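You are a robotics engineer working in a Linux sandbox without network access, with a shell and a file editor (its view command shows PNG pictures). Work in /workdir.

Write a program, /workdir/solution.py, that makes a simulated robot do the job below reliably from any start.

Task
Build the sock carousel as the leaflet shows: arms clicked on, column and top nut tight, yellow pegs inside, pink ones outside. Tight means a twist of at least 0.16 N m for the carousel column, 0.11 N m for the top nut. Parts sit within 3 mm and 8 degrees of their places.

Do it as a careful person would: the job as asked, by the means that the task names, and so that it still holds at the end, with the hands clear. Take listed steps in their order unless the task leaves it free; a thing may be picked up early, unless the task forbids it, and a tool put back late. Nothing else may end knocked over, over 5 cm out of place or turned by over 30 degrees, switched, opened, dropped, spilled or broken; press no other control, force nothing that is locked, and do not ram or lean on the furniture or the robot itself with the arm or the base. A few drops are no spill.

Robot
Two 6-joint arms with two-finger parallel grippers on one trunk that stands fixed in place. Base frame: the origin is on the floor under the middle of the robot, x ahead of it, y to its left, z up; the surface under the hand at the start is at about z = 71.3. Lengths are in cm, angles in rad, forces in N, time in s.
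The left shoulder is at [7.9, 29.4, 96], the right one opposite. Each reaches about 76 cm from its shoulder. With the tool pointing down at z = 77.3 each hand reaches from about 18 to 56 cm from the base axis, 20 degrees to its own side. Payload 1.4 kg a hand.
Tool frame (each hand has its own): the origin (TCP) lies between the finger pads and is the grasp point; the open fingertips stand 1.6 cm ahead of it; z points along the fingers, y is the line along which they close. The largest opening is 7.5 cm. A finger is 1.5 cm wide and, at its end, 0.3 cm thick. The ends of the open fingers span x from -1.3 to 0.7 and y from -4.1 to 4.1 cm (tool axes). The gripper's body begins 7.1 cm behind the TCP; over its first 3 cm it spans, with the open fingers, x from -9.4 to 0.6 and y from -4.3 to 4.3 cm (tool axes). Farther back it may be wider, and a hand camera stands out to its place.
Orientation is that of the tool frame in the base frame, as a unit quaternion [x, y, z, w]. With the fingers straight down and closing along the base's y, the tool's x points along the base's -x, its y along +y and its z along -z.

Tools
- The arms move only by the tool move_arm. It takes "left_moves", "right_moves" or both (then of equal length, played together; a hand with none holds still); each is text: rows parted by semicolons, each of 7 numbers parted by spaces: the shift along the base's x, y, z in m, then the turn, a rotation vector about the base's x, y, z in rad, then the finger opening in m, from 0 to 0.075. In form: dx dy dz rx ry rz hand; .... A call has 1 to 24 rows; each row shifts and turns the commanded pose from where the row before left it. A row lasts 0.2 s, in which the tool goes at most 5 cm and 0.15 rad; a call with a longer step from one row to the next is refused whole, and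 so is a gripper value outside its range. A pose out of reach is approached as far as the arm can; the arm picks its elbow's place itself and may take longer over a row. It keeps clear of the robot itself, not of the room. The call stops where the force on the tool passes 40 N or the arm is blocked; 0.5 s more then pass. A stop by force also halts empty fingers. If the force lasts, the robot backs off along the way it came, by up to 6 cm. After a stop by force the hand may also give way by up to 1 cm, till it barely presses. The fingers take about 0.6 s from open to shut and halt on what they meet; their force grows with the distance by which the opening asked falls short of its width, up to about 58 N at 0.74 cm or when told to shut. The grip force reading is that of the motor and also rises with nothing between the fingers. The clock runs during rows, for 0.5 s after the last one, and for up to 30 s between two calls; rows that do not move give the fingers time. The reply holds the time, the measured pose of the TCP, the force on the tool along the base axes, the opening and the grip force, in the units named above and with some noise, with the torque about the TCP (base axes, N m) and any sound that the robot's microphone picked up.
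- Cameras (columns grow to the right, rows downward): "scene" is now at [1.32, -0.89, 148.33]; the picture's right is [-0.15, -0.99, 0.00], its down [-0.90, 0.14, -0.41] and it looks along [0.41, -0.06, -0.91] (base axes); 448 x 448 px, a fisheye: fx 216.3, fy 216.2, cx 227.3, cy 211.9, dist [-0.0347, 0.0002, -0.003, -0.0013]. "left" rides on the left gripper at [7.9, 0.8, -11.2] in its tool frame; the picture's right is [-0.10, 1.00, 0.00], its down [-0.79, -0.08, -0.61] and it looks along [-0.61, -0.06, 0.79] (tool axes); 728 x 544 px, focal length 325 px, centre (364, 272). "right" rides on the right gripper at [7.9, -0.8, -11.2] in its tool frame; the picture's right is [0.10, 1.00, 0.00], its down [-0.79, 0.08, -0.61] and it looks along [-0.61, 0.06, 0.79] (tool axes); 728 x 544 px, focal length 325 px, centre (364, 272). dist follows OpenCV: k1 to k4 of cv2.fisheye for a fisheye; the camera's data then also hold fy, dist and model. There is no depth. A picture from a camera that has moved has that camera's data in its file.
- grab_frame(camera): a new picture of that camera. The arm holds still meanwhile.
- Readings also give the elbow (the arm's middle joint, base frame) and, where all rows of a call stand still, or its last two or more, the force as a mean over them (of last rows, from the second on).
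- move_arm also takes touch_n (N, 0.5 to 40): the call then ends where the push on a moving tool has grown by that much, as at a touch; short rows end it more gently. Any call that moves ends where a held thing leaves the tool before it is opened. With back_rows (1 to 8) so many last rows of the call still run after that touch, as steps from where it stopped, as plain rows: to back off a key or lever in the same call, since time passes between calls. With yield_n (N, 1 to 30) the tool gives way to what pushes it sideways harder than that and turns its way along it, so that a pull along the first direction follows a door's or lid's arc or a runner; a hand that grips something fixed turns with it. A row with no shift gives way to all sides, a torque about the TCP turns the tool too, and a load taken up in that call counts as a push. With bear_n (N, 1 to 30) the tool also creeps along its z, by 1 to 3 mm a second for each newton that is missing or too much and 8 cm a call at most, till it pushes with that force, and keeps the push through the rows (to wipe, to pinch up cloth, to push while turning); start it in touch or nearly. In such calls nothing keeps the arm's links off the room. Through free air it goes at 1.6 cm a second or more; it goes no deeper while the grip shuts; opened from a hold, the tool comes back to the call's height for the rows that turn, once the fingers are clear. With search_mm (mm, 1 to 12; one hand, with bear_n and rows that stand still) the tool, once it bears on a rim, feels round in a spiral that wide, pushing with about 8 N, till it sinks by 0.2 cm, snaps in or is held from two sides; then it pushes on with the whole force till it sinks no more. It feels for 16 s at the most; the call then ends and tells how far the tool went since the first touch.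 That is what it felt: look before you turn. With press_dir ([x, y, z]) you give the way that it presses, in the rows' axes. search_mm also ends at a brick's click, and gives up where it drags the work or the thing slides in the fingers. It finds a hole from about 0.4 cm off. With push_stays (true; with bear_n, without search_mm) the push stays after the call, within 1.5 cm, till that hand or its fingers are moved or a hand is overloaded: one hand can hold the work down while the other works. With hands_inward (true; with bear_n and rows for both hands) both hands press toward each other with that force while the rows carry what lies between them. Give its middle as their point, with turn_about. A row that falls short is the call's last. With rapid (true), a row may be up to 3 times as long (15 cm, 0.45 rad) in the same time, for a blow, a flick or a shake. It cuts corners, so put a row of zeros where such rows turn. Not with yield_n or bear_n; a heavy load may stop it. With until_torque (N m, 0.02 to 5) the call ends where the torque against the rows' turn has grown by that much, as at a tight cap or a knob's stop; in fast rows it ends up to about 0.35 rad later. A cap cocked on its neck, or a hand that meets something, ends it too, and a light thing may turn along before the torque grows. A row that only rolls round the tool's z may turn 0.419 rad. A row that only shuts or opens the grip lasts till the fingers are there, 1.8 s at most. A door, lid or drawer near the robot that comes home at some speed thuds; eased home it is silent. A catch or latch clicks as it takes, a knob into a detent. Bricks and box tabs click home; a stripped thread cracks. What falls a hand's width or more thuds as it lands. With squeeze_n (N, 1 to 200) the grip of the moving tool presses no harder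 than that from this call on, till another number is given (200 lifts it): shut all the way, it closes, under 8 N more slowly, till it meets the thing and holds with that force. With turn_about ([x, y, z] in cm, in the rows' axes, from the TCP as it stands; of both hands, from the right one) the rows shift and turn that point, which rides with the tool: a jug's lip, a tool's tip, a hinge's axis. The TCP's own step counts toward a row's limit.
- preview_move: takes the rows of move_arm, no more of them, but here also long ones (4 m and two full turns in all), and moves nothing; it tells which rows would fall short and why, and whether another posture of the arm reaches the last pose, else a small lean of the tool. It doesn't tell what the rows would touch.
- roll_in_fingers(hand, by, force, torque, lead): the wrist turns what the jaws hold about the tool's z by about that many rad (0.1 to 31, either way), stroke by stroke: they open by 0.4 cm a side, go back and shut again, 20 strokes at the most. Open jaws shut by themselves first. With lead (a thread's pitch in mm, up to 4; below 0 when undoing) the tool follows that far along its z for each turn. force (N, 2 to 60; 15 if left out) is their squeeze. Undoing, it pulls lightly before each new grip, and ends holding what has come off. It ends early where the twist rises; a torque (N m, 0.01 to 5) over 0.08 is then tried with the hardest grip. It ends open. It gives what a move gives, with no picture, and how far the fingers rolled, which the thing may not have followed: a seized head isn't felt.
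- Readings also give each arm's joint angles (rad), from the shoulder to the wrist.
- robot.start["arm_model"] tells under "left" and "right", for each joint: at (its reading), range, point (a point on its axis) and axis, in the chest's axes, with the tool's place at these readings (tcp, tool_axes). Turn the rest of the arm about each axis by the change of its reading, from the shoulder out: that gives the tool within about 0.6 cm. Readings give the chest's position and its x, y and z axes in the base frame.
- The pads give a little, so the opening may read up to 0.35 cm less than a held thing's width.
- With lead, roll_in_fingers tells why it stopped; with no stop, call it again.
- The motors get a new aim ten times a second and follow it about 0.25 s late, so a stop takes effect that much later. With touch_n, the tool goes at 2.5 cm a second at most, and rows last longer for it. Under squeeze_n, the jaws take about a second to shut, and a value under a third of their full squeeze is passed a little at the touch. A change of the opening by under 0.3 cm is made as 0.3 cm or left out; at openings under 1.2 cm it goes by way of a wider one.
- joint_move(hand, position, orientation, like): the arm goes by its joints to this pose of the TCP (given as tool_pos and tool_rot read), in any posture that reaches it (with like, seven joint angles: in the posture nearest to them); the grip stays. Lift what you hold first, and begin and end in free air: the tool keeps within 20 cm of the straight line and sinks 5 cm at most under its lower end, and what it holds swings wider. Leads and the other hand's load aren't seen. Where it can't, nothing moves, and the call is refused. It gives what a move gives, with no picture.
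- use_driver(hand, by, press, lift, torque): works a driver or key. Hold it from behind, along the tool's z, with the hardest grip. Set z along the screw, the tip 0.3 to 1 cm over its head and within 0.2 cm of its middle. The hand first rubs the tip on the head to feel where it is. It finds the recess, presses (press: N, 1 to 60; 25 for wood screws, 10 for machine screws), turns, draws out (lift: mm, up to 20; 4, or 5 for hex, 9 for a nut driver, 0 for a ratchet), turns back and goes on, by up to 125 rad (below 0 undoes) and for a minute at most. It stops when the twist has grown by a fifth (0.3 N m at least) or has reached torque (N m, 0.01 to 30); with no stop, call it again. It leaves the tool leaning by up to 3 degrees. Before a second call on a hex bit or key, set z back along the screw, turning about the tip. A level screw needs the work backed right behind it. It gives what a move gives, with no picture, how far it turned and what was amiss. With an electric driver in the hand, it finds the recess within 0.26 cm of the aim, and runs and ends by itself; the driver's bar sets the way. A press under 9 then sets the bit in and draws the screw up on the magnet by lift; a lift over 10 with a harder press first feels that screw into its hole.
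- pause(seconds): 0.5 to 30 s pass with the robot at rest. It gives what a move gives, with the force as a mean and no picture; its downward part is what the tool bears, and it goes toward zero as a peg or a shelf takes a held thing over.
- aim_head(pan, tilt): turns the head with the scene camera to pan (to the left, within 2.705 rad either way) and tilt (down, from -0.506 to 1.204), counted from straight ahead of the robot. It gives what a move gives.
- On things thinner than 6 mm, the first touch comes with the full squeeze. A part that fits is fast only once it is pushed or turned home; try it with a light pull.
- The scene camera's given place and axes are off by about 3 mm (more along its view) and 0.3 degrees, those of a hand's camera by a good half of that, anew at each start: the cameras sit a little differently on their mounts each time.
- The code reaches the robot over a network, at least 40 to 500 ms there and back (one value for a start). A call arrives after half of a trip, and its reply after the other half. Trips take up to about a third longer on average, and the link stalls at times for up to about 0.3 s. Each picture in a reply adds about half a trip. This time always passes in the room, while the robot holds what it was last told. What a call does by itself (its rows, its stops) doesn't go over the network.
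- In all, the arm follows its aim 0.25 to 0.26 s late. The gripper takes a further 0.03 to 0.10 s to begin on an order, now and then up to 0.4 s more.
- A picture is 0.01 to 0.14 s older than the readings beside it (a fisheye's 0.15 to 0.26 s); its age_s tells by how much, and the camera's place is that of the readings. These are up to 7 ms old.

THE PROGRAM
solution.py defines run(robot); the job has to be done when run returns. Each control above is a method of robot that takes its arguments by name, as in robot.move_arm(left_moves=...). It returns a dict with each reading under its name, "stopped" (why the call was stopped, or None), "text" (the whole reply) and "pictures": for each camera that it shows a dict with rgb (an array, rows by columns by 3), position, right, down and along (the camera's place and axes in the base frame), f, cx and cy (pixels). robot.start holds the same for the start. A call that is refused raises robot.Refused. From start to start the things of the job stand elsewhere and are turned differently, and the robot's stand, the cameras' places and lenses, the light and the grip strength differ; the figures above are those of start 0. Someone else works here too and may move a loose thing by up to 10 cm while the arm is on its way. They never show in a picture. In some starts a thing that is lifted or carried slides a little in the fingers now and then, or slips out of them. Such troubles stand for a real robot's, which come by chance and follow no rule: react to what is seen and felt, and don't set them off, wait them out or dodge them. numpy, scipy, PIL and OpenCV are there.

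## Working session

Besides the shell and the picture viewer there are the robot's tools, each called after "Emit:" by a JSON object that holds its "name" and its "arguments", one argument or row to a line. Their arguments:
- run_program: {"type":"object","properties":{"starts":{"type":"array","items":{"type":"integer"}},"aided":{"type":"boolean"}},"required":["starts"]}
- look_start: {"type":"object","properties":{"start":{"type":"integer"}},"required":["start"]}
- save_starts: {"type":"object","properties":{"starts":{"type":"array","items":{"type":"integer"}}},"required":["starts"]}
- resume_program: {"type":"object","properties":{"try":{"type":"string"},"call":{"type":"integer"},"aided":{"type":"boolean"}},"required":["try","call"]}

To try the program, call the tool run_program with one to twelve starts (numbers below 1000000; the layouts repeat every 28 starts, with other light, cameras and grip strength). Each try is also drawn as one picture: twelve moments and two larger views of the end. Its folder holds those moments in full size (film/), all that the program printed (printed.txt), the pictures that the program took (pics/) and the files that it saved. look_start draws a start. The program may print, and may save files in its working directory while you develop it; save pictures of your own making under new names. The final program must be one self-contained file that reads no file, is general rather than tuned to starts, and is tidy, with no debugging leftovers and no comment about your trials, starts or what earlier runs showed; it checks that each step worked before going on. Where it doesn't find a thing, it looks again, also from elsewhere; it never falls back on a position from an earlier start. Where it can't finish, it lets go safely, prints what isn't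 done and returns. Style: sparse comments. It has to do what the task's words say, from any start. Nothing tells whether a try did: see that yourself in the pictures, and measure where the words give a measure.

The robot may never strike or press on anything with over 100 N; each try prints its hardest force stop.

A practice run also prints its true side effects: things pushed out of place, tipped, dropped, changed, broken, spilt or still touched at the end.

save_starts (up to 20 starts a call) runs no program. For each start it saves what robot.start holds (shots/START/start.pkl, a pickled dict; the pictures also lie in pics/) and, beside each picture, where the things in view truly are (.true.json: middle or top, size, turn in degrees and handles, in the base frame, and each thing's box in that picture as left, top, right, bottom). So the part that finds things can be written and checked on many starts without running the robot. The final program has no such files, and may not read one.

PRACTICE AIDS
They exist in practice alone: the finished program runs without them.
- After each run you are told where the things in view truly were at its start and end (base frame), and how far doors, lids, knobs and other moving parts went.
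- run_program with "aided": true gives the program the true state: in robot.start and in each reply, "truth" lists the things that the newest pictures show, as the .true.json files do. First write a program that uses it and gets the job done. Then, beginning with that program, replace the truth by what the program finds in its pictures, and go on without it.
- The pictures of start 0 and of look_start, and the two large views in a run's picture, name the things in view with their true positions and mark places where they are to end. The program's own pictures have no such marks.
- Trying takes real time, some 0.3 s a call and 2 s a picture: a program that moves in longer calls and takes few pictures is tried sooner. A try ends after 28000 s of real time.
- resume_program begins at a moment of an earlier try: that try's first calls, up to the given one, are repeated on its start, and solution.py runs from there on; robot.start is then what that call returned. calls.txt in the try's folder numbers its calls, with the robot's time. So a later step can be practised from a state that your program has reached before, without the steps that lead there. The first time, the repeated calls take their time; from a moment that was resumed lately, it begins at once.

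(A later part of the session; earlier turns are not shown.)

```bash
cd /workdir && sed -n 400,740p dev/src/h_build.py
```

```text
        fitting, carousel = FITTINGS[kind], self.carousel
        self.travel(hand, hand.joints_for(shifted(move.target, fitting.hover * Z) @ inverse(hand.load.seat)))
        hand.heard = ''
        slot = self.enter(hand, index)
        tool = shifted(slot, fitting.rest * Z) @ inverse(hand.load.seat)
        if kind is ARM:
            left = (self.square(hand, index, slot) - hand.here @ hand.load.seat) @ [*fitting.lip, 1]
            if not self.click(hand, shifted(hand.here, left[2] * Z)):
                raise Trouble('the arm does not click')
            carousel.skews[index] = -gap(self.aim_load(hand, index, 0.1, False), hand.here @ hand.load.seat)[5]
            trace('skew', carousel.skews * 57.3)
        elif kind not in PEGS.values():
            hand.slide(tool, 0.6, push=2)
        elif self.press(hand, tool) > fitting.entry - 1.5:
            raise Trouble('the %s has stuck' % kind.name)
        trace('seated', gap(hand.here, tool), hand.force, near(hand.robot, kind.name.split()[-1], slot[:3, 3], 3))
        self.let_go(hand, 4.5 * Z)
        carousel.add(kind, index)
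        self.check(hand, PI / 4 if kind is HUB else 0.4)

    def check(self, hand=None, turn=0.4):
        """Makes sure that the unchecked parts sit home, looking again from elsewhere where a picture leaves doubt."""
        carousel = self.carousel
        heights = {entry: [] for entry in carousel.unchecked}
        for look in range(6):
            if look or not hand:
                hand = self.face_carousel(carousel.unchecked)
            picture = hand.look()
            foot = carousel.locate(picture, turn)
            debug(hand, picture)
            for kind, index in list(carousel.unchecked):
                limit = 0.2 + (FITTINGS[kind].rest + 0.3) * (kind in THREADS and kind not in self.tight)
                height, seen = carousel.inspect(picture, foot, kind, index), heights[kind, index]
                seen += [height] * (not np.isnan(height))
                if height < limit:
                    carousel.unchecked.remove((kind, index))
                elif len(seen) > 1 and min(seen[-2:]) == np.inf:
                    carousel.unchecked.remove((kind, index))
                    carousel.remove(kind, index)
                    self.tight.discard(kind)
                    raise Trouble('the %s has not stayed in its place' % kind.name)
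                elif len(seen) > 1 and max(seen[-2:]) < np.inf:
                    self.push_home(kind, index, seen[-1])
                    seen.clear()
                    break
            if not carousel.unchecked:
                return
        print('Not seen to sit home:', ', '.join(kind.name for kind, _ in carousel.unchecked))
        carousel.unchecked = []

    def face_carousel(self, entries):
        """Takes a hand to where its camera sees these parts from the side."""
        spots = np.array([point(self.carousel.slot(kind, index), kind.shape.middle + Z) for kind, index in entries])
        options = []
        for hand in self.hands:
            joints, shows = self.viewpoints(hand, spots, np.ones(len(spots)), 300)
            sights = spots.mean(0) - hand.camera(joints, 0.0, hand.errors)[:, :3, 3]
            scores = shows.sum(1) - 0.1 * length(sights) - 2 * np.abs(unit(sights)[:, 2] + 0.65)
            options += [(score, hand, stop) for score, stop in zip(scores, joints)]
        _, hand, joints = max(options, key=lambda option: option[0] + 0.7 * self.random.random())
        self.travel(hand, joints)
        return hand

    def push_home(self, kind, index, height):
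        """Presses a part that stands proud with the shut fingertips."""
        if kind in THREADS:
            self.tight.discard(kind)
            return
        top = pose({HUB: (1.0, 0, HUB_TOP), ARM: (PIN_HOLE + 1.2, 0, ARM_TOP)}.get(kind, (0, 0, PEG_TOP)))
        spots = shifted(self.carousel.slot(kind, index) @ top, (height + 1.2) * Z) @ about(Z, yaws(24, 2 * PI))
        heights, options = self.heights(), []
        for hand in self.hands:
            costs, frames = self.access(hand, spots, TOUCHES, heights, False)
            options += zip(costs + 4 * TOUCHES.costs, [hand] * len(costs), frames @ TOUCHES.frames)
        cost, hand, tool = min(options, key=lambda option: option[0])
        if not np.isfinite(cost):
            raise Trouble('no hand can press the %s home' % kind.name)
        self.travel(hand, hand.joints_for(shifted(tool, 3 * Z)), 0.0)
        tool = shifted(tool, (self.aim_at(hand, kind, index, 0.2) @ top - spots[0])[:3, 3])
        hand.settle(shifted(tool, (height + 0.8) * Z), 0.15, 3)
        hand.heard = ''
        (self.click if kind is ARM else self.press)(hand, tool)
        hand.slide(shifted(hand.here, 4 * Z))

    def screw(self, kind):
        """Turns the part down stroke by stroke, and tightens it once it stops."""
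        carousel, thread, opening = self.carousel, THREADS[kind], GRIPS[kind].widths[0] + 2.8
        hand = min(self.hands, key=lambda other: length(other.shoulder[:3, 3] - carousel.frame[:3, 3]))
        knob = FITTINGS[kind].slots[0] @ pose(thread.knob * Z)
        facing = heading(carousel.frame[:3, 3] - hand.shoulder[:3, 3])

        def come_over():
            self.travel(hand, hand.joints_for(tool_pose(point(carousel.frame @ knob, 5 * Z), facing, 0, -SWEEP)), opening)
            picture = hand.look()
            tool = tool_pose((carousel.locate(picture, PI / 4) @ knob)[:3, 3], facing)
            debug(hand, picture)
            hand.settle(shifted(tool, 2.5 * Z) @ about(Z, -SWEEP), 0.2, 2)
            return tool
        tool = come_over()
        for count in range(thread.strokes + 10):
            level = shifted(tool, (0.1 + FITTINGS[kind].rest * max(0, 1 - count / thread.strokes)) * Z)
            if self.stroke(hand, level, opening, kind):
                continue
            hand.slide(shifted(hand.here, 4 * Z))
            tool = come_over()
            if self.tighten(hand, tool, opening, thread.twist):
                self.tight.add(kind)
                hand.slide(shifted(hand.here, 5 * Z))
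                return
        raise Trouble('the %s does not get tight' % kind.name)

    @staticmethod
    def stroke(hand, tool, opening, kind):
        """Half a turn with a light grip; tells whether the part ran freely."""
        hand.slide(tool @ about(Z, -SWEEP))
        hand.stay(1, 0, squeeze_n=22)
        if hand.width < opening - 3.5:
            hand.stay(1, opening)
            raise Trouble('there is nothing to turn')
        rolls = np.linspace(-SWEEP, SWEEP, 15)[1:]
        free = hand.follow(hand.joints_for(tool @ about(Z, rolls)), 2, rapid=True, until_torque=0.11) and hand.torque[2] < 0.2
        trace('stroke', free, hand.joints[5], hand.torque, hand.force, hand.width, (hand.here - tool)[:3, 3], (hand.reply['stopped'] or '')[:70],
              tr(hand.robot, kind.name.split()[-1])[-1:])
        hand.stay(1, opening)
        if free:
            hand.follow(hand.joints_for(tool @ about(Z, rolls[::-1] - 0.25)), rapid=True)
        return free

    @staticmethod
    def tighten(hand, tool, opening, twist):
        """Winds the wrist up little by little with a firm grip, leaning on the part; tells whether it bore the twist."""
        start = tool @ about(Z, -SWEEP)
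        hand.slide(start)
        hand.settle(start, 0.2, 2)
        hand.stay(1, 0, squeeze_n=200)
        start, tight = hand.here, False
        for roll in np.arange(0, 0.5, 0.015):
            hand.follow(hand.joints_for(start @ about(Z, [roll, roll])), 8)
            trace('tighten', roll, hand.joints[5], hand.torque, hand.force, tr(hand.robot, 'column', 'nut', 'foot'), hand.heard)
            tight = hand.torque[2] > twist
            if tight or roll > 0.15 and hand.torque[2] < 0.17:
                break
        hand.follow(np.tile(hand.joints, (2, 1)) - 0.01 * np.eye(6)[5])
        hand.stay(2, opening)
        return tight

    def add(self, kind):
        if not self.search(kind, 1, 12):
            raise Trouble('the %s is not to be seen' % kind.name)
        move = (not self.carousel.count(ARM) and self.rescue()) or self.choose(kind)
        for again in (True, True, False):
            if move.spin:
                trace('spin', move.spin)
                self.turn_hub(move.spin)
                move = self.choose(kind, again)
        self.carry_out(move)

    def carry_out(self, move):
        trace('move', move.part.kind.name, move.cost, move.hand.name, move.grip.leans, move.grip.costs, move.grip.widths, move.index, move.part.middle)
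        if not move.grip.widths[0]:
            return self.drag(move)
        self.pick(move)
        if move.index is None:
            self.set_down(move.hand, move.target)
        else:
            self.mount(move)

    def put_back(self, hand):
        """Sets the load down where it came from, or else on a free spot."""
        load, heights = hand.load, self.heights()
        source = load.move.source
        for frame in [source, *self.stages(load.kind, source[:3, 3], heights)]:
            cost, target = self.access(hand, variants(load.kind, frame), load.move.grip, heights, False)
            if np.isfinite(cost[0]) and heights.clearance(carry(frame, cloud(load.kind.shape, 0.8)) + 0.2 * Z) >= 0.3:
                return self.set_down(hand, target[0])
        raise Trouble('no room to put the %s down' % load.kind.name)

    def recover(self):
        """Empties the hands, lifts them clear and takes stock."""
        for hand in self.hands:
            kind, low = hand.load and hand.load.kind, self.heights().clearance(carry(hand.here, hand.points())) < 2
            if kind and not hand.holds():
                hand.stay(2, max(hand.width, hand.load.width) + 1.2)
                hand.load = None
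            if low:
                hand.slide(shifted(hand.here, 4 * Z), 0.8)
            if hand.load:
                self.put_back(hand)
            elif kind:
                self.scan(hand)
                self.search(kind, self.loose(kind), 5)
        if self.carousel and self.carousel.lost:
            self.park(self.hands)
            self.carousel.frame = snap(self.overview(), FOOT, self.carousel.frame, 13)
            self.carousel.lost = False

    def attempt(self, step, *arguments):
        """Tries a step until it goes through."""
        for self.doubt in range(8):
            try:
                if self.doubt:
                    self.recover()
                return step(*arguments)
            except (Trouble, self.robot.Refused) as trouble:
                print('Trying again:', trouble)
                trace('TROUBLE', trouble)
        raise Trouble('too many setbacks')

    def look_round(self):
        self.take_in(self.overview(), 0.3)
        for hand in self.hands:
            self.survey(hand, 8)
        for kind in KINDS[:-1]:
            self.search(kind, kind.count, 4)
        if not self.map.sure(FOOT):
            raise Trouble('the foot is not to be seen')
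        foot = self.map.sure(FOOT)[0]
        self.map.parts.remove(foot)
        self.carousel = Carousel(foot.middle)

    def next_step(self):
        """Does the next thing that the leaflet asks for; tells whether all is built and checked."""
        if not self.carousel:
            return self.look_round()
        if self.carousel.unchecked:
            return self.check()
        for kind in FITTINGS:
            if self.loose(kind):
                return self.add(kind)
            if kind in THREADS and kind not in self.tight:
                return self.screw(kind)
        self.carousel.unchecked = list(self.carousel.filled)
        self.check()
        return len(self.tight) == len(THREADS)

    def build(self):
        for _ in range(70):
            if self.attempt(self.next_step):
                return self.park(self.hands)
            checkpoint(self)
        raise Trouble('it takes too many steps')

    def give_up(self):
        """Puts down what is held, draws the hands back and tells what is left to do."""
        for step in (self.recover, lambda: self.park(self.hands)):
            try:
                step()
            except (Trouble, self.robot.Refused):
                pass
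        left = ['%s (%d)' % (kind.name, self.loose(kind)) for kind in FITTINGS if self.loose(kind)]
        left += ['tightening the ' + kind.name for kind in THREADS if kind not in self.tight]
        return ', '.join(left) or 'the last check'

    def endings(self, kind, spins):
        """For each hand and grip, the best way to hold a part at a free slot, with the hub spun by one of spins."""
        carousel, grips, best = self.carousel, GRIPS[kind], {}
        free = [index for index in range(kind.count) if (kind, index) not in carousel.filled]
        spun = carousel.spun
        for angle in spins:
            carousel.spun = about(Z, angle) @ spun
            heights = self.heights()
            goals = np.array([variants(kind, shifted(carousel.slot(kind, index), FITTINGS[kind].rest * Z)) for index in free])
            for hand in self.hands:
                costs, targets = self.access(hand, goals.reshape(-1, 4, 4), grips, heights, False, max(4, FITTINGS[kind].hover + 0.4))
                costs += grips.costs + (SPIN + 0.2 * abs(angle)) * bool(angle) + self.doubt * self.random.random(len(costs))
                for k in np.flatnonzero(np.isfinite(costs)):
                    index = free[length(goals[:, 0, :3, 3] - targets[k][:3, 3]).argmin()]
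                    if (hand, k) not in best or costs[k] < best[hand, k].cost:
                        best[hand, k] = Move(costs[k], None, hand, grips[[k]], None, targets[k], index, angle)
        carousel.spun = spun
        return list(best.values())

    def choose(self, kind, may_spin=True):
        """The next move toward fitting a part of this kind: straight, else by a new grip, else by clearing room."""
        may_spin = may_spin and kind in ON_HUB and self.carousel.count(ARM)
        ends = self.endings(kind, wrap(yaws(12, 2 * PI)) if may_spin else [0.0])
        if not ends:
            raise Trouble('no hand can put the %s in its place' % kind.name)
        parts = {part: self.heights(part) for part in self.map.sure(kind)[:self.loose(kind)]}
        moves = [move for part, heights in parts.items() for move in self.direct(part, ends, heights)]
        if cheapest(moves) > DETOUR + 2.5 + self.doubt:
            for part, heights in parts.items():
                def onward(frame):
                    moved = replace(part, frame=frame)
                    return min(cheapest(self.direct(moved, ends, heights)), FAR + self.remoteness(moved.middle))
                moves += self.detours(part, onward)
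                if cheapest(moves) > 9:
                    moves += self.shifts(part, onward)
        for part in parts:
            if cheapest(moves) >= FAR:
                moves += self.clearings(part)
        if not moves:
            raise Trouble('no hand can take hold of the %s' % kind.name)
        return min(moves, key=lambda move: move.cost)

    def rescue(self):
        """A move for a part that the finished carousel would shut in, if there is one."""
        for part in self.map.parts:
            if part.kind in (NUT, *ON_HUB) and length(part.middle - self.carousel.frame[:3, 3]) < 24:
                outlook = self.outlook(part)
                moves = self.detours(part, outlook) if outlook(part.frame) > 4 else []
                if cheapest(moves) < FAR:
                    return min(moves, key=lambda move: move.cost)
        return None

    def turn_hub(self, angle):
        """Leads an arm round between the open fingers, by as much of angle as a hand can."""
        carousel, heights, options = self.carousel, self.heights(), []
        surroundings = Heights(self.ground)
        turns = carousel.frame @ about(Z, np.linspace(0, angle, 13)) @ inverse(carousel.frame)
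        for hand, (kind, index) in product(self.hands, carousel.filled):
            if kind is ARM:
                frame = carousel.slot(ARM, index)
                for cost, grip in zip(self.access(hand, frame[None], STRADDLES, heights, False)[0] + STRADDLES.costs, STRADDLES.frames):
                    joints = hand.joints_for(shifted(turns[:, None] @ frame @ grip, np.outer([0, 4], Z)))
                    steps = np.cumprod(surroundings.arm_clearance(hand, joints, hand_points(3.5)).min(1) >= 1).sum()
                    options.append((cost - 0.5 * steps, steps, hand, index, grip))
        cost, steps, hand, index, grip = min(options, key=lambda option: option[0])
        if not np.isfinite(cost) or steps < 3:
            raise Trouble('no hand can turn the hub')
        self.travel(hand, hand.joints_for(shifted(carousel.slot(ARM, index) @ grip, 4 * Z)), 3.5)
        tool = self.aim_at(hand, ARM, index, 0.2) @ grip
        hand.settle(shifted(tool, 2.5 * Z), 0.3, 2)
        hand.slide(tool)
        angle *= (steps - 1) / 12
        arc = carousel.frame @ about(Z, np.linspace(0, angle, int(abs(angle) / 0.1) + 2)) @ inverse(carousel.frame) @ tool
        joints = hand.joints_for(arc)
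        hand.follow(joints[np.cumprod(hand.leeway(joints) > -0.02) > 0])
        carousel.spun = about(Z, angle) @ carousel.spun
        hand.slide(shifted(hand.here, 4 * Z))
        self.aim_at(hand, ARM, index, 0.4)

    def aim_at(self, hand, kind, index, turn):
        picture = hand.look()
        slot = self.carousel.sight(picture, kind, index, turn)
        debug(hand, picture)
        return slot
```

```bash
cd /workdir && cat dev/src/e_space.py
```

```text
# ---------------------------------------------------------------- free space

def skin(solid, sides, spacing):
    """Points over the side faces of a lofted solid."""
    levels, points = solid.reshape(-1, sides, 3), []
    for low, high in zip(levels, levels[1:]):
        for outline in np.linspace(low, high, int(np.ceil(abs(high[0, 2] - low[0, 2]) / spacing)) + 1):
            for a, b in zip(outline, np.roll(outline, -1, 0)):
                points.append(np.linspace(a, b, int(np.ceil(length(b - a) / spacing)), endpoint=False))
    points = np.vstack(points)
    return points[np.unique(np.round(points / (0.4 * spacing)), axis=0, return_index=True)[1]]


def cloud(shape, spacing):
    return np.vstack([skin(solid, (solid[:, 2] == solid[0, 2]).sum(), spacing) for solid in shape.solids])


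def box_points(low, high, spacing):
    ticks = [np.linspace(a, b, int(np.ceil((b - a) / spacing)) + 1) for a, b in zip(low, high)]
    points = np.stack(np.meshgrid(*ticks), -1).reshape(-1, 3)
    return points[((points == low) | (points == high)).any(1)]


FINGER_POINTS = {side: np.vstack([skin(solid, 4, spacing) for solid, spacing in zip(finger.solids, (0.6, 0.8, 1.1, 1.6))])
                 for side, finger in FINGERS.items()}
BODY_POINTS = np.vstack([box_points((-10.3, -5, -8.6), (0.6, 5, -5.9), 1.7),
                         carry(pose([8.6, 0, -12], -0.66 * Y), box_points((-1.25, -2.1, -1.25), (1.25, 2.1, 1.25), 1.4)),
                         np.linspace((-1, 0, -13), (7, 0, -12), 6),
                         *[ring(3.2, z, 8) - 4.4 * X for z in (-11, -14, -17)]])
MOTOR_POINTS = box_points((-10.5, -3.2, -4.5), (3.2, 3.2, 2.3), 3.5)
BALL = 4 * np.array([X, -X, Y, -Y, -Z])
WIDE = 7.5
MARGINS = (0.1, 0.3, 0.6, 1.0, 2.0)


def hand_points(opening, load=None):
    fingers = [points + side * opening / 2 * Y for side, points in FINGER_POINTS.items()]
    return np.vstack(fingers + [BODY_POINTS] + ([] if load is None else [load]))


class Heights:
    """The height of whatever stands on each spot, widened by each of MARGINS."""
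    STEP, CORNER, SIZE = 0.2, np.array([-20.0, -95.0]), (600, 900)

    def __init__(self, ground, bodies=()):
        self.top = ground.copy()
        for shape, frame in bodies:
            for solid in shape.solids:
                points = carry(frame, solid)
                cells = (points[:, :2] - self.CORNER) / self.STEP
                low = np.floor(cells.min(0)).astype(int).clip(0, np.array(self.SIZE) - 1)
                patch = self.top[low[0]:int(cells[:, 0].max()) + 2, low[1]:int(cells[:, 1].max()) + 2]
                mask = np.zeros(patch.shape, np.uint8)
                if mask.size:
                    cv2.fillConvexPoly(mask, cv2.convexHull(np.int32((cells - low)[:, ::-1] * 16)), 1, cv2.LINE_8, 4)
                    patch[mask > 0] = np.maximum(patch[mask > 0], points[:, 2].max())
        self.layers = np.array([cv2.dilate(self.top, cv2.getStructuringElement(
            cv2.MORPH_ELLIPSE, (2 * int(margin / self.STEP + 0.1) + 1,) * 2)) for margin in MARGINS])

    @classmethod
    def ground(cls, room, arms):
        spots = np.dstack(np.meshgrid(*map(np.arange, cls.SIZE), indexing='ij')) * cls.STEP + cls.CORNER
        table, sheet = ((spots - frame[:2, 3]) @ frame[:2, :2] for frame in (room.table, room.leaflet))
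        top = np.where((table[..., 0] < room.low[0] - 8) | (table[..., 1] > room.high[1] + 2), TABLE + 5, TABLE)
        leaning = (sheet[..., 0] > -0.4) & (sheet[..., 1] > -LEAFLET_HALF - 0.5)
        slope = TABLE + np.minimum(0.9 + LEAFLET_TOP / LEAFLET_DEPTH * sheet[..., 0], 30)
        top[leaning] = np.maximum(top, slope)[leaning]
        top[(table[..., 0] > room.high[0] - 0.5) | (table[..., 1] < room.low[1] + 0.5)] = 250
        top[(spots[..., 0] < 16.3) & (np.abs(spots[..., 1]) < 43.5)] = 86.5
        for arm in arms:
            top[length(spots - arm.shoulder[:2, 3]) < 6] = 100
        top[length(spots) < 7] = 250
        return np.float32(top)

    def clearance(self, points):
        """The largest of MARGINS by which a set of points keeps clear, or 0; over the last two axes."""
        cells = np.round((points[..., :2] - self.CORNER) / self.STEP).astype(int).clip(0, np.array(self.SIZE) - 1)
        index, best = cells[..., 0] * self.SIZE[1] + cells[..., 1], np.zeros(points.shape[:-2])
        for margin, layer in zip(MARGINS, self.layers):
            top = layer.ravel()[index]
            need = np.where(top > TABLE, margin, min(margin, 0.1))
            best[(points[..., 2] > top + need).all(-1)] = margin
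        return best

    def arm_clearance(self, arm, joints, points):
        links = arm.links(np.nan_to_num(joints))
        limbs = [carry(links[3], BALL)] + [point(links[2], share * FOREARM * Z)[..., None, :] + BALL for share in (0.4, 0.7)]
        every = np.concatenate([carry(links[-1], points), carry(links[4], MOTOR_POINTS)] + limbs, -2)
        return self.clearance(every) * (arm.leeway(joints) > 0)


# ---------------------------------------------------------------- ways to hold a part

@dataclass
class Grips:
    """Tool poses in a part's frame, with the width held and the lean away from straight above."""
    frames: np.ndarray
    widths: np.ndarray
    leans: np.ndarray
    costs: np.ndarray

    def __getitem__(self, index):
        return Grips(self.frames[index], self.widths[index], self.leans[index], self.costs[index])

    def __add__(self, other):
        return Grips(*map(np.concatenate, zip(vars(self).values(), vars(other).values())))

    def openings(self, play):
        return np.minimum(self.widths + play * (self.widths > 0), WIDE)


def pinches(place, width, leans, floor=-9.0, pad=(-0.2, 0, 0.7), turn=0.0, cost=0.0):
    """Grips that put a spot of the pads on place; the fingertips stay above floor."""
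    leans = np.radians(leans)
    frames = pose(place, turn * Z) @ about(Y, PI - leans) @ pose(-np.array(pad))
    frames[:, 2, 3] += np.maximum(0, floor - carry(frames, FINGERS[1].solids[0])[..., 2].min(1))
    return Grips(frames, np.full(len(leans), width), leans, cost + 0.5 * leans ** 2)


def touches(leans, rolls):
    """Grips that put the lowest spot of the shut fingertips on the origin."""
    leans, rolls = np.radians(list(product(leans, rolls))).T
    frames = about(Y, PI - leans) @ about(Z, rolls)
    tips = carry(frames, oblong(0.57, 0.3, 1.6, -0.13))
    share = np.exp(-20 * tips[..., 2:])
    frames[:, :3, 3] = -(share * tips).sum(1) / share.sum(1)
    return Grips(frames, 0 * leans, leans, 0.5 * leans ** 2)


def variants(kind, frame):
    """The poses that are the same to a gripper."""
    return frame @ about(Z, yaws(1 if kind is ARM else 2 if kind in PEGS.values() else 36, 2 * PI))


FLAT_LEANS = [-30, -15, 0, 10, 20, 30, 40, 46, 52, 57]
STEEP_LEANS = [-90, -75, -60, -50, -40, -30, -15, 0, 10, 20, 30, 40, 50, 60, 68, 75, 90]
TIPS = (-0.1, 0, 1.2)
PEG_GRIPS = (pinches((0, 0, 4.8), 1.38, STEEP_LEANS[5:], PEG_NECK + 0.35)
             + pinches((0, 0, 4.8), 1.98, STEEP_LEANS[5:], PEG_NECK + 0.35, turn=PI / 2, cost=2.5))
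PEG_GRIPS.costs += np.minimum(4 * (PEG_GRIPS.leans - 0.25) ** 2, 2.5)
GRIPS = {COLUMN: (pinches((0, 0, 7.0), 2.64, [0], pad=(0, 0, 0.8))
                  + pinches((0, 0, 5.5), 2.64, [lean for lean in STEEP_LEANS if abs(lean) > 25], pad=(-0.4, 0, 0.6))),
         HUB: pinches((0, 0, 0.5), 5.8, FLAT_LEANS, 0.2),
         NUT: pinches((0, 0, 1.0), 2.85, FLAT_LEANS, 0.5),
         ARM: (pinches((PIN_HOLE + 0.2, 0, 0.5), 1.8, FLAT_LEANS, 0.2)
               + pinches((PIN_HOLE + 0.8, 0, 0.5), 1.8, FLAT_LEANS, 0.2, turn=PI, cost=0.9)),
         **dict.fromkeys(PEGS.values(), PEG_GRIPS)}
# further grips that only serve to move a part about on the table
CROSS_LEANS = [side * lean for side in (-1, 1) for lean in (50, 70, 90, 110, 130)]
SPARE_GRIPS = {COLUMN: [pinches((0, 0, 4.5), 2.64, [-130, -115, -102, 102, 115, 130], pad=(-0.4, 0, 0.6))]
               + [pinches((0, 0, z), 2.64, CROSS_LEANS, pad=TIPS, cost=0.7) for z in (2.2, 4.5, 6.8)],
               HUB: [pinches((-0.9, 0, 0.7), 5.65, FLAT_LEANS[-4:], 0.2, TIPS, cost=0.7)],
               NUT: [pinches((-0.3, 0, 1.5), 2.75, FLAT_LEANS[-6:] + [62], 0.5, TIPS, cost=0.7)],
               ARM: [pinches((x, 0, 0.5), 1.8, FLAT_LEANS[1::2], 0.2, turn=turn) for x in (-1.5, 1, 3.8) for turn in (0, PI)]
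               + [pinches((4.3 * side, 0, 0.6), 1.8, FLAT_LEANS[-4:], 0.2, TIPS, PI * (side > 0), 0.7) for side in (-1, 1)],
               **dict.fromkeys(PEGS.values(), [pinches((0, 0, 4.7), 1.38, STEEP_LEANS[:5]),
                                               pinches((0, 0, 4.7), 1.98, STEEP_LEANS[:5], turn=PI / 2)])}
TOUCHES = touches([0], [0]) + touches([15, 30, 40, 46, 52], [0, -60, 60])
LONG_TOUCHES = TOUCHES + touches([46, 52, 57], [-90, 90])
# where and how the shut fingertips drag a flat part, and the share of their way that it follows
HANDLES = {HUB: [(np.array([HUB_TOP * Z]), TOUCHES, 1), (ring(0.9, HUB_TOP + 0.3, 6), LONG_TOUCHES, 0.6)],
           NUT: [(ring(2.0, NUT_TOP - 0.4, 12), LONG_TOUCHES, 1), (ring(0.7, NUT_TOP, 8), LONG_TOUCHES, 0.4)],
           ARM: [(np.outer(list(PEG_HOLES.values()), X) + ARM_TOP * Z, TOUCHES, 1)]}
STRADDLES = pinches((2, 0, 0.2), 2.4, [-15, 0, 15, 30, 45]) + pinches((2, 0, 0.2), 2.4, [-15, 0, 15, 30, 45], turn=PI)


@dataclass
class Move:
    """Carrying a part with one grip from source to target; index is its slot, unless it is only set down again."""
    cost: float
    part: Part
    hand: 'Hand'
    grip: Grips
    source: np.ndarray
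    target: np.ndarray
    index: int = None
    spin: float = 0.0
    share: float = 1.0

    @property
    def way(self):
        return self.share * (self.target - self.source)[:3, 3]
```

```bash
cd /workdir && cat dev/src/g_job.py
```

```text
# ---------------------------------------------------------------- the job

def tool_pose(at, facing, tilt=0.0, roll=0.0):
    """Fingers down, leaning their tips by tilt toward the heading facing, and rolled about themselves."""
    return pose(at) @ about(Z, facing) @ about(Y, PI - tilt) @ about(Z, roll)


PARKED = np.array([-1.2, -0.15, 1.8, 1.49, 0, 0])


class Workplace:
    def __init__(self, robot):
        self.robot, self.random = robot, np.random.default_rng(1)
        self.hands = [Hand(robot, name) for name in ('left', 'right')]
        self.carousel, self.tight, self.doubt = None, set(), 0
        for hand in self.hands:
            hand.anchor()
            hand.swing(np.r_[hand.aim[0], PARKED[1:]], self.parking(hand))
        robot.aim_head(pan=-0.15, tilt=0.95)
        self.room = Room(self.overview())
        self.ground = Heights.ground(self.room, self.hands)
        self.map = Map(self.room, self.hands)

    def overview(self):
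        plan = plan_view(self.robot.grab_frame(camera='scene')['pictures']['scene'])
        plan.view = View(None, None, None, plan.camera)
        return plan

    def loose(self, kind):
        return kind.count - (self.carousel.count(kind) if self.carousel else 0)

    @staticmethod
    def parking(hand):
        return PARKED * [hand.side, 1, 1, 1, 1, 1]

    def heights(self, *without):
        bodies = [(part.kind.shape, part.frame) for part in self.map.parts if part not in without]
        return Heights(self.ground, bodies + (self.carousel.bodies() if self.carousel else []))

    def route(self, hand, goal, points, heights):
        """Stops on a free way to goal: straight if it can be, else over higher or drawn-in postures."""
        def clear(a, b):
            path = hand.paced(a, b, 1.5)
            need = np.full(len(path), 2.0)
            need[:4], need[-4:] = min(2.0, ends.get(id(a), 2.0)), min(2.0, ends.get(id(b), 2.0))
            return (heights.arm_clearance(hand, path, points) >= np.maximum(need, MARGINS[0])).all()

        def above(joints):
            lifted = [hand.joints_for(shifted(hand.tool(joints), rise * Z)) for rise in (4, 9, 15)]
            raised = [joints - [0, bend, 0, 0, 0, 0] for bend in (0.15, 0.35)]
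            drawn = [np.r_[joints[0], lift, 1.55, 1.3, 0, joints[5]] for lift in (0.1, -0.3)]
            return [joints] + [stop for stop in lifted + raised + drawn if hand.leeway(stop) > 0.02 and clear(joints, stop)]
        start = hand.joints.copy()
        ends = {id(joints): float(heights.arm_clearance(hand, joints[None], points)[0]) for joints in (start, goal)}
        if clear(start, goal):
            return [goal]
        pairs = [(a, b) for b in above(goal) for a in above(start)]
        for a, b in sorted(pairs, key=lambda ab: length(ab[0] - start) + length(ab[0] - ab[1]) + length(ab[1] - goal)):
            if clear(a, b):
                return [stop for stop in (a, b) if stop is not start and stop is not goal] + [goal]
        return None

    def park(self, hands):
        for hand in hands:
            if np.abs(hand.aim - self.parking(hand)).max() > 0.15:
                self.go(hand, self.parking(hand))
            hand.anchored = False

    def travel(self, hand, goal, opening=None):
        self.park([other for other in self.hands if other is not hand])
        self.go(hand, goal, opening)

    def go(self, hand, goal, opening=None):
        if hand.leeway(goal) < -0.02:
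            raise Trouble('the %s arm does not reach so far' % hand.name)
        if not hand.anchored:
            hand.anchor()
        stops = self.route(hand, goal, hand.points(opening or 0), self.heights())
        if stops is None:
            raise NoWay('no free way for the %s arm' % hand.name)
        if not hand.swing(*stops, opening=opening):
            raise Trouble('the %s arm was stopped: %s' % (hand.name, hand.reply['stopped']))

    def take_in(self, picture, slack):
        scene = picture.covered(self.carousel.bodies(), 0.2) if self.carousel else picture
        self.map.absorb(scene, detect(scene, self.room, slack, [kind for kind in KINDS if self.loose(kind)]), slack)
        self.map.adjust()
        self.map.prune(self.loose)
        return scene

    def scan(self, hand):
        known = sum(view.arm is hand and len(view.notes) > 1 for view in self.map.views)
        return self.take_in(hand.look(), 1.0 if known < 2 else 0.6 if known < 5 else 0.25)

    def look_from(self, hand, joints):
        try:
            self.travel(hand, joints)
        except NoWay:
            return
        self.scan(hand)

    def viewpoints(self, hand, spots, weights, size):
        """Free postures that look toward these spots, and which of the spots each one shows."""
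        rng = self.random
        aims = rng.choice(spots, size, p=weights / weights.sum()) + rng.normal(size=(size, 3)) * [4, 4, 0]
        tools = (tool_pose(aims, heading(aims - hand.shoulder[:3, 3]), rng.uniform(-0.15, 0.95, size))
                 @ about(X, rng.normal(0, 0.25, size)) @ about(Z, rng.uniform(-1.7, 1.7, size))
                 @ pose(np.outer(rng.uniform(11, 20, size), -Z)))
        joints = hand.joints_for(tools)
        joints = joints[(hand.leeway(joints) > 0.06) & (tools[:, 2, 3] > TABLE + 10)]
        joints = joints[self.heights().arm_clearance(hand, joints + [0, 0.06, 0, 0, 0, 0], hand_points(WIDE)) >= 2]
        local = carry(inverse(hand.camera(joints, 0.0, hand.errors)), spots)
        across, down = (local[..., k] / np.maximum(local[..., 2], 0.1) for k in (0, 1))
        return joints, (np.abs(across) < 0.9) & (down > -0.7) & (down < -0.05) & (local[..., 2] < 33)

    def survey(self, hand, count):
        """Looks at the table from varied postures, chosen to show many parts and to tell the arm's errors apart."""
        looks = np.array([part.looks for part in self.map.parts], float)
        joints, shows = self.viewpoints(hand, np.array([part.middle for part in self.map.parts]), 1 + 0 * looks, 1500)
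        trials = hand.errors + np.vstack([np.zeros(len(ERROR_SPREAD)), np.diag(ERROR_SPREAD) * 1e-3])
        cameras = hand.camera(joints[:, None], 0.0, trials)
        slopes = gap(cameras[:, 1:], cameras[:, :1]) * 1e3 * [1, 1, 1, 25, 25, 25] / 0.15
        slopes *= (np.minimum(shows.sum(1), 4)[:, None, None] / 4) ** 2
        known, chosen = np.eye(len(ERROR_SPREAD)), []
        for _ in range(count):
            gain = np.linalg.slogdet(np.eye(6) + np.swapaxes(slopes, 1, 2) @ np.linalg.inv(known) @ slopes)[1]
            best = np.argmax(gain + shows @ (1.5 / (1 + looks) ** 2))
            known, looks = known + slopes[best] @ slopes[best].T, looks + shows[best]
            chosen.append(best)
        for step in range(count):
            best = min(chosen, key=lambda k: -shows[k].sum() if step < 2 else length(joints[k] - hand.aim))
            chosen.remove(best)
            self.look_from(hand, joints[best])

    def search(self, kind, count, looks):
        """Looks round the table until so many parts of this kind are known, first where the head sees their colour."""
        if len(self.map.sure(kind)) >= count:
            return True
        self.park(self.hands)
        plan = self.take_in(self.overview(), 0.3)
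        plan = plan.covered([(part.kind.shape, part.frame) for part in self.map.parts if part.looks and part.merit > 0.5], 0.7)
        spots = box_points((10, -85, TABLE + 1), (85, 45, TABLE + 1), 2.5)
        spots = spots[self.room.holds(spots, 0.5)]
        colour = cv2.blur(np.float32(plan.masks[kind.colour] & plan.free & ~plan.draw(LEAFLET, self.room.leaflet)), (17, 17))
        weights = 0.004 + colour[plan.index(spots)]
        for hand in self.hands:
            weights += 0.03 * np.exp(-(length((spots - hand.last_held)[:, :2]) / 12) ** 2)
        for _ in range(looks):
            options = [(hand, *view) for hand in self.hands for view in zip(*self.viewpoints(hand, spots, weights, 300))]
            hand, joints, shows = max(options, key=lambda option: option[2] @ weights)
            self.look_from(hand, joints)
            weights[shows] *= 0.35
            trace('search', kind.name, len(self.map.sure(kind)), count)
            if len(self.map.sure(kind)) >= count:
                return True
        return False

    @staticmethod
    def access(hand, frames, grips, heights, picking, rise=4.0):
        """For each grip, the cost of the best of these part poses (inf if none can be served), and that pose."""
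        tools = (frames[:, None] @ grips.frames).reshape(-1, 4, 4)
        ways = -6 * tools[:, :3, 2] if picking else np.tile(rise * Z, (len(tools), 1))
        joints = hand.joints_for(shifted(tools[:, None], ways[:, None] * np.array([[0], [0.25], [0.6], [1]])))
        leeway = hand.leeway(joints).min(1).reshape(len(frames), -1)
        joints = joints.reshape(*leeway.shape, 4, 6)
        guess = 0.04 / np.maximum(leeway, 1e-3) + 0.1 * np.nan_to_num(joints[..., 0, 4:] ** 2).sum(-1)
        guess[leeway < 0.015] = np.inf
        costs = np.full(len(grips.widths), np.inf)
        chosen = np.zeros(len(costs), int)
        for k, opening in enumerate(grips.openings(1.8 if picking else 1.1)):
            points = hand_points(opening)
            order = np.argsort(guess[:, k])[:np.isfinite(guess[:, k]).sum()]
            order = order[heights.clearance(carry(tools.reshape(*leeway.shape, 4, 4)[order, k], points)) > 0]
            for batch in np.array_split(order, len(order) // 6 + 1):
                if len(batch) and guess[batch[0], k] + 0.15 < costs[k]:
                    room = heights.arm_clearance(hand, joints[batch, k], points).min(1)
                    total = np.where(room > 0, guess[batch, k] + 0.3 / (room + 0.05), np.inf)
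                    if total.min() < costs[k]:
                        costs[k], chosen[k] = total.min(), batch[total.argmin()]
        return costs, frames[chosen]

    def free_spots(self, heights, radius):
        """Places on the table with room round them, those in easy reach of both arms first."""
        room = cv2.distanceTransform(np.uint8(heights.top <= TABLE), cv2.DIST_L2, 5)[::5, ::5] * heights.STEP
        spots = np.c_[np.argwhere(room > -1) * 5 * heights.STEP + heights.CORNER, np.full(room.size, TABLE)]
        reach = np.array([length((spots - hand.shoulder[:3, 3])[:, :2]) for hand in self.hands])
        score = np.minimum(room.ravel(), radius + 4) - 0.2 * np.abs(reach.min(0) - 36) - 0.1 * reach.max(0)
        score[(room.ravel() < radius + 0.5) | (reach.min(0) > 56) | ~self.room.holds(spots, radius + 1.5)] = -np.inf
        chosen = []
        while np.isfinite(score.max()) and len(chosen) < 14:
            chosen.append(spots[score.argmax()])
            score[length(spots - chosen[-1]) < 5] = -np.inf
        return chosen

    def stages(self, kind, here, heights):
        """Poses in which a part can be set down on the way."""
        spots = self.free_spots(heights, 2.5) + [here] * bool(self.room.holds(here, 3))
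        shape = cloud(kind.shape, 0.8)
        for spot in spots:
            for rest, turns, _ in kind.rests[:2]:
                upright = rest[2, 2] > 0.9
                for yaw in yaws(1 if upright and kind in (COLUMN, HUB, NUT) else 12, 2 * PI)[:6 if upright and kind.fold == 2 else 12]:
                    frame = lying_at(kind, rest, yaw, spot)
                    points = carry(frame, shape)
                    if heights.clearance(points + 0.2 * Z) >= 1 and self.room.holds(points, 1.5).all():
                        yield frame

    def pick_costs(self, hand, part, grips, heights):
        """Like access; a standing peg may also be gripped askew, since the pads turn it true."""
        sources = variants(part.kind, part.frame)
        costs, chosen = self.access(hand, sources, grips, heights, True)
        if part.kind in PEGS.values() and part.upright and (costs + grips.costs).min() > 2.5:
            askew, turned = self.access(hand, np.vstack([sources @ about(Z, turn) for turn in (-0.35, 0.35)]), grips, heights, True)
            better = askew + 1.5 < costs
            costs[better], chosen[better] = askew[better] + 1.5, turned[better]
        return costs, chosen

    def direct(self, part, ends, heights):
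        """The moves that take a part straight to one of the ends, which are moves without a source."""
        for hand in self.hands:
            own = [end for end in ends if end.hand is hand]
            if own:
                grips = sum((end.grip for end in own[1:]), own[0].grip)
                for end, cost, source in zip(own, *self.pick_costs(hand, part, grips, heights)):
                    if np.isfinite(cost):
                        yield replace(end, cost=end.cost + cost, part=part, source=source)

    def holds_on(self, part, heights):
        """For each hand, the best grips that it can take on a part where it lies, with their costs and sources."""
        grips = sum(SPARE_GRIPS[part.kind], GRIPS[part.kind])
        for hand in self.hands:
            costs, sources = self.pick_costs(hand, part, grips, heights)
            order = np.argsort(costs + grips.costs)[:min(8, np.isfinite(costs).sum())]
            if len(order):
                yield hand, grips[order], (costs + grips.costs)[order], sources[order]

    def detours(self, part, onward):
        """Moves that set a part down elsewhere; onward gives the cost of going on from a pose."""
        kind, heights = part.kind, self.heights(part)
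        holds = list(self.holds_on(part, heights))
        stages = list(self.stages(kind, part.middle, heights)) if holds else []
        moves, fee = [], DETOUR + 3 * (kind in PEGS.values())
        for index in self.random.permutation(len(stages))[:150]:
            options = []
            for hand, grips, costs, sources in holds:
                down, targets = self.access(hand, variants(kind, stages[index]), grips, heights, False)
                k = np.argmin(costs + down)
                options.append(Move(fee + costs[k] + down[k], part, hand, grips[[k]], sources[k], targets[k]))
            move = min(options, key=lambda option: option.cost)
            if np.isfinite(move.cost):
                moves.append(replace(move, cost=move.cost + onward(move.target)))
            if sum(move.cost < FAR for move in moves) >= 10:
                break
        return moves

    def remoteness(self, place):
        return abs(min(length((place - hand.shoulder[:3, 3])[:2]) for hand in self.hands) - 42)

    def drags(self, part, heights):
        """Moves that slide a flat part over the table with the shut fingertips."""
        if part.kind not in HANDLES or not part.upright:
            return
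        body, points = carry(part.frame, cloud(part.kind.shape, 0.8)) + 0.2 * Z, hand_points(0)
        ways = outward(yaws(18, 2 * PI))[:, None] * np.arange(1, 13)[:, None]
        swept = body + ways[:, :, None]
        free = (heights.clearance(swept) >= np.minimum(0.1 * np.arange(1, 13), 0.6)) & self.room.holds(swept, 0).all(-1)
        for hand, (spots, grips, share) in product(self.hands, HANDLES[part.kind]):
            for spot in carry(part.frame, spots):
                behind = ways[:, 0] @ unit((part.middle - spot) * (X + Y))
                hooking = part.kind is NUT and share == 1
                rows = np.flatnonzero(free[:, 2] & (behind > (0.9 if hooking else -2)))
                if not len(rows) or length((spot - hand.shoulder[:3, 3])[:2]) > 76:
                    continue
                costs, sources = self.access(hand, pose(spot) @ about(Z, yaws(24, 2 * PI)), grips, heights, False)
                for k in np.argsort(costs + grips.costs)[:min(2, np.isfinite(costs).sum())]:
                    joints = hand.joints_for(shifted(sources[k] @ grips.frames[k], ways[rows]))
                    room = np.minimum.accumulate(heights.arm_clearance(hand, joints, points) * free[rows], 1)
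                    for row, step in np.argwhere(room > 0):
                        if step % 3 == 2 and step < (3 if share < 1 else 6 if hooking else 12):
                            cost = DETOUR + 1 + costs[k] + grips.costs[k] + 0.3 / (room[row, step] + 0.05)
                            cost += (1 - share) * (3 - behind[rows[row]] + self.random.random())
                            target = shifted(sources[k], ways[rows[row], step])
                            yield Move(cost, part, hand, grips[[k]], sources[k], target, share=share)

    def shifts(self, part, onward):
        """The most promising drags, with the cost of going on."""
        best = {}
        for move in sorted(self.drags(part, self.heights(part)), key=lambda option: -option.cost):
            best[tuple(np.round(move.way, 1))] = move
        moves = sorted(best.values(), key=lambda move: move.cost + 0.3 * self.remoteness(part.middle + move.way))
        return [replace(move, cost=move.cost + onward(shifted(part.frame, move.way))) for move in moves[:24]]

    def outlook(self, part):
        """A function that tells how hard the part is to grip in a pose, once all is gone but the finished carousel."""
        heights = Heights(self.ground, [(ENVELOPE, self.carousel.frame)] + [(BLOCK.shape, block.frame) for block in self.map.of(BLOCK)])
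        return lambda frame: min((costs[0] for _, _, costs, _ in self.holds_on(replace(part, frame=frame), heights)), default=FAR)

    def clearings(self, part):
        """Moves that take a neighbour out of the way of a part that no hand can get at."""
        def is_free(*gone):
            heights = self.heights(part, *gone)
            return any(self.holds_on(part, heights)) or any(
                self.remoteness(part.middle + move.way) < self.remoteness(part.middle) - 4 for move in self.drags(part, heights))
        blockers = [other for other in self.map.parts if other is not part and other.kind in GRIPS
                    and length(other.middle - part.middle) < 24]
        if not is_free(*blockers):
            return []
        for other in sorted(blockers, key=lambda other: -length(other.middle - part.middle)):
            if is_free(*(rest for rest in blockers if rest is not other)):
                blockers.remove(other)
        moves = []
        for other in blockers:
            outlook = self.outlook(other)
            moves += self.detours(other, lambda frame: outlook(frame) + max(0, 22 - length(frame[:3, 3] - part.middle)))
        return moves


DETOUR, SPIN, FAR = 2.0, 1.2, 30.0
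ENVELOPE = Shape().solid(ring(11.3, 0), ring(11.3, 15))
```

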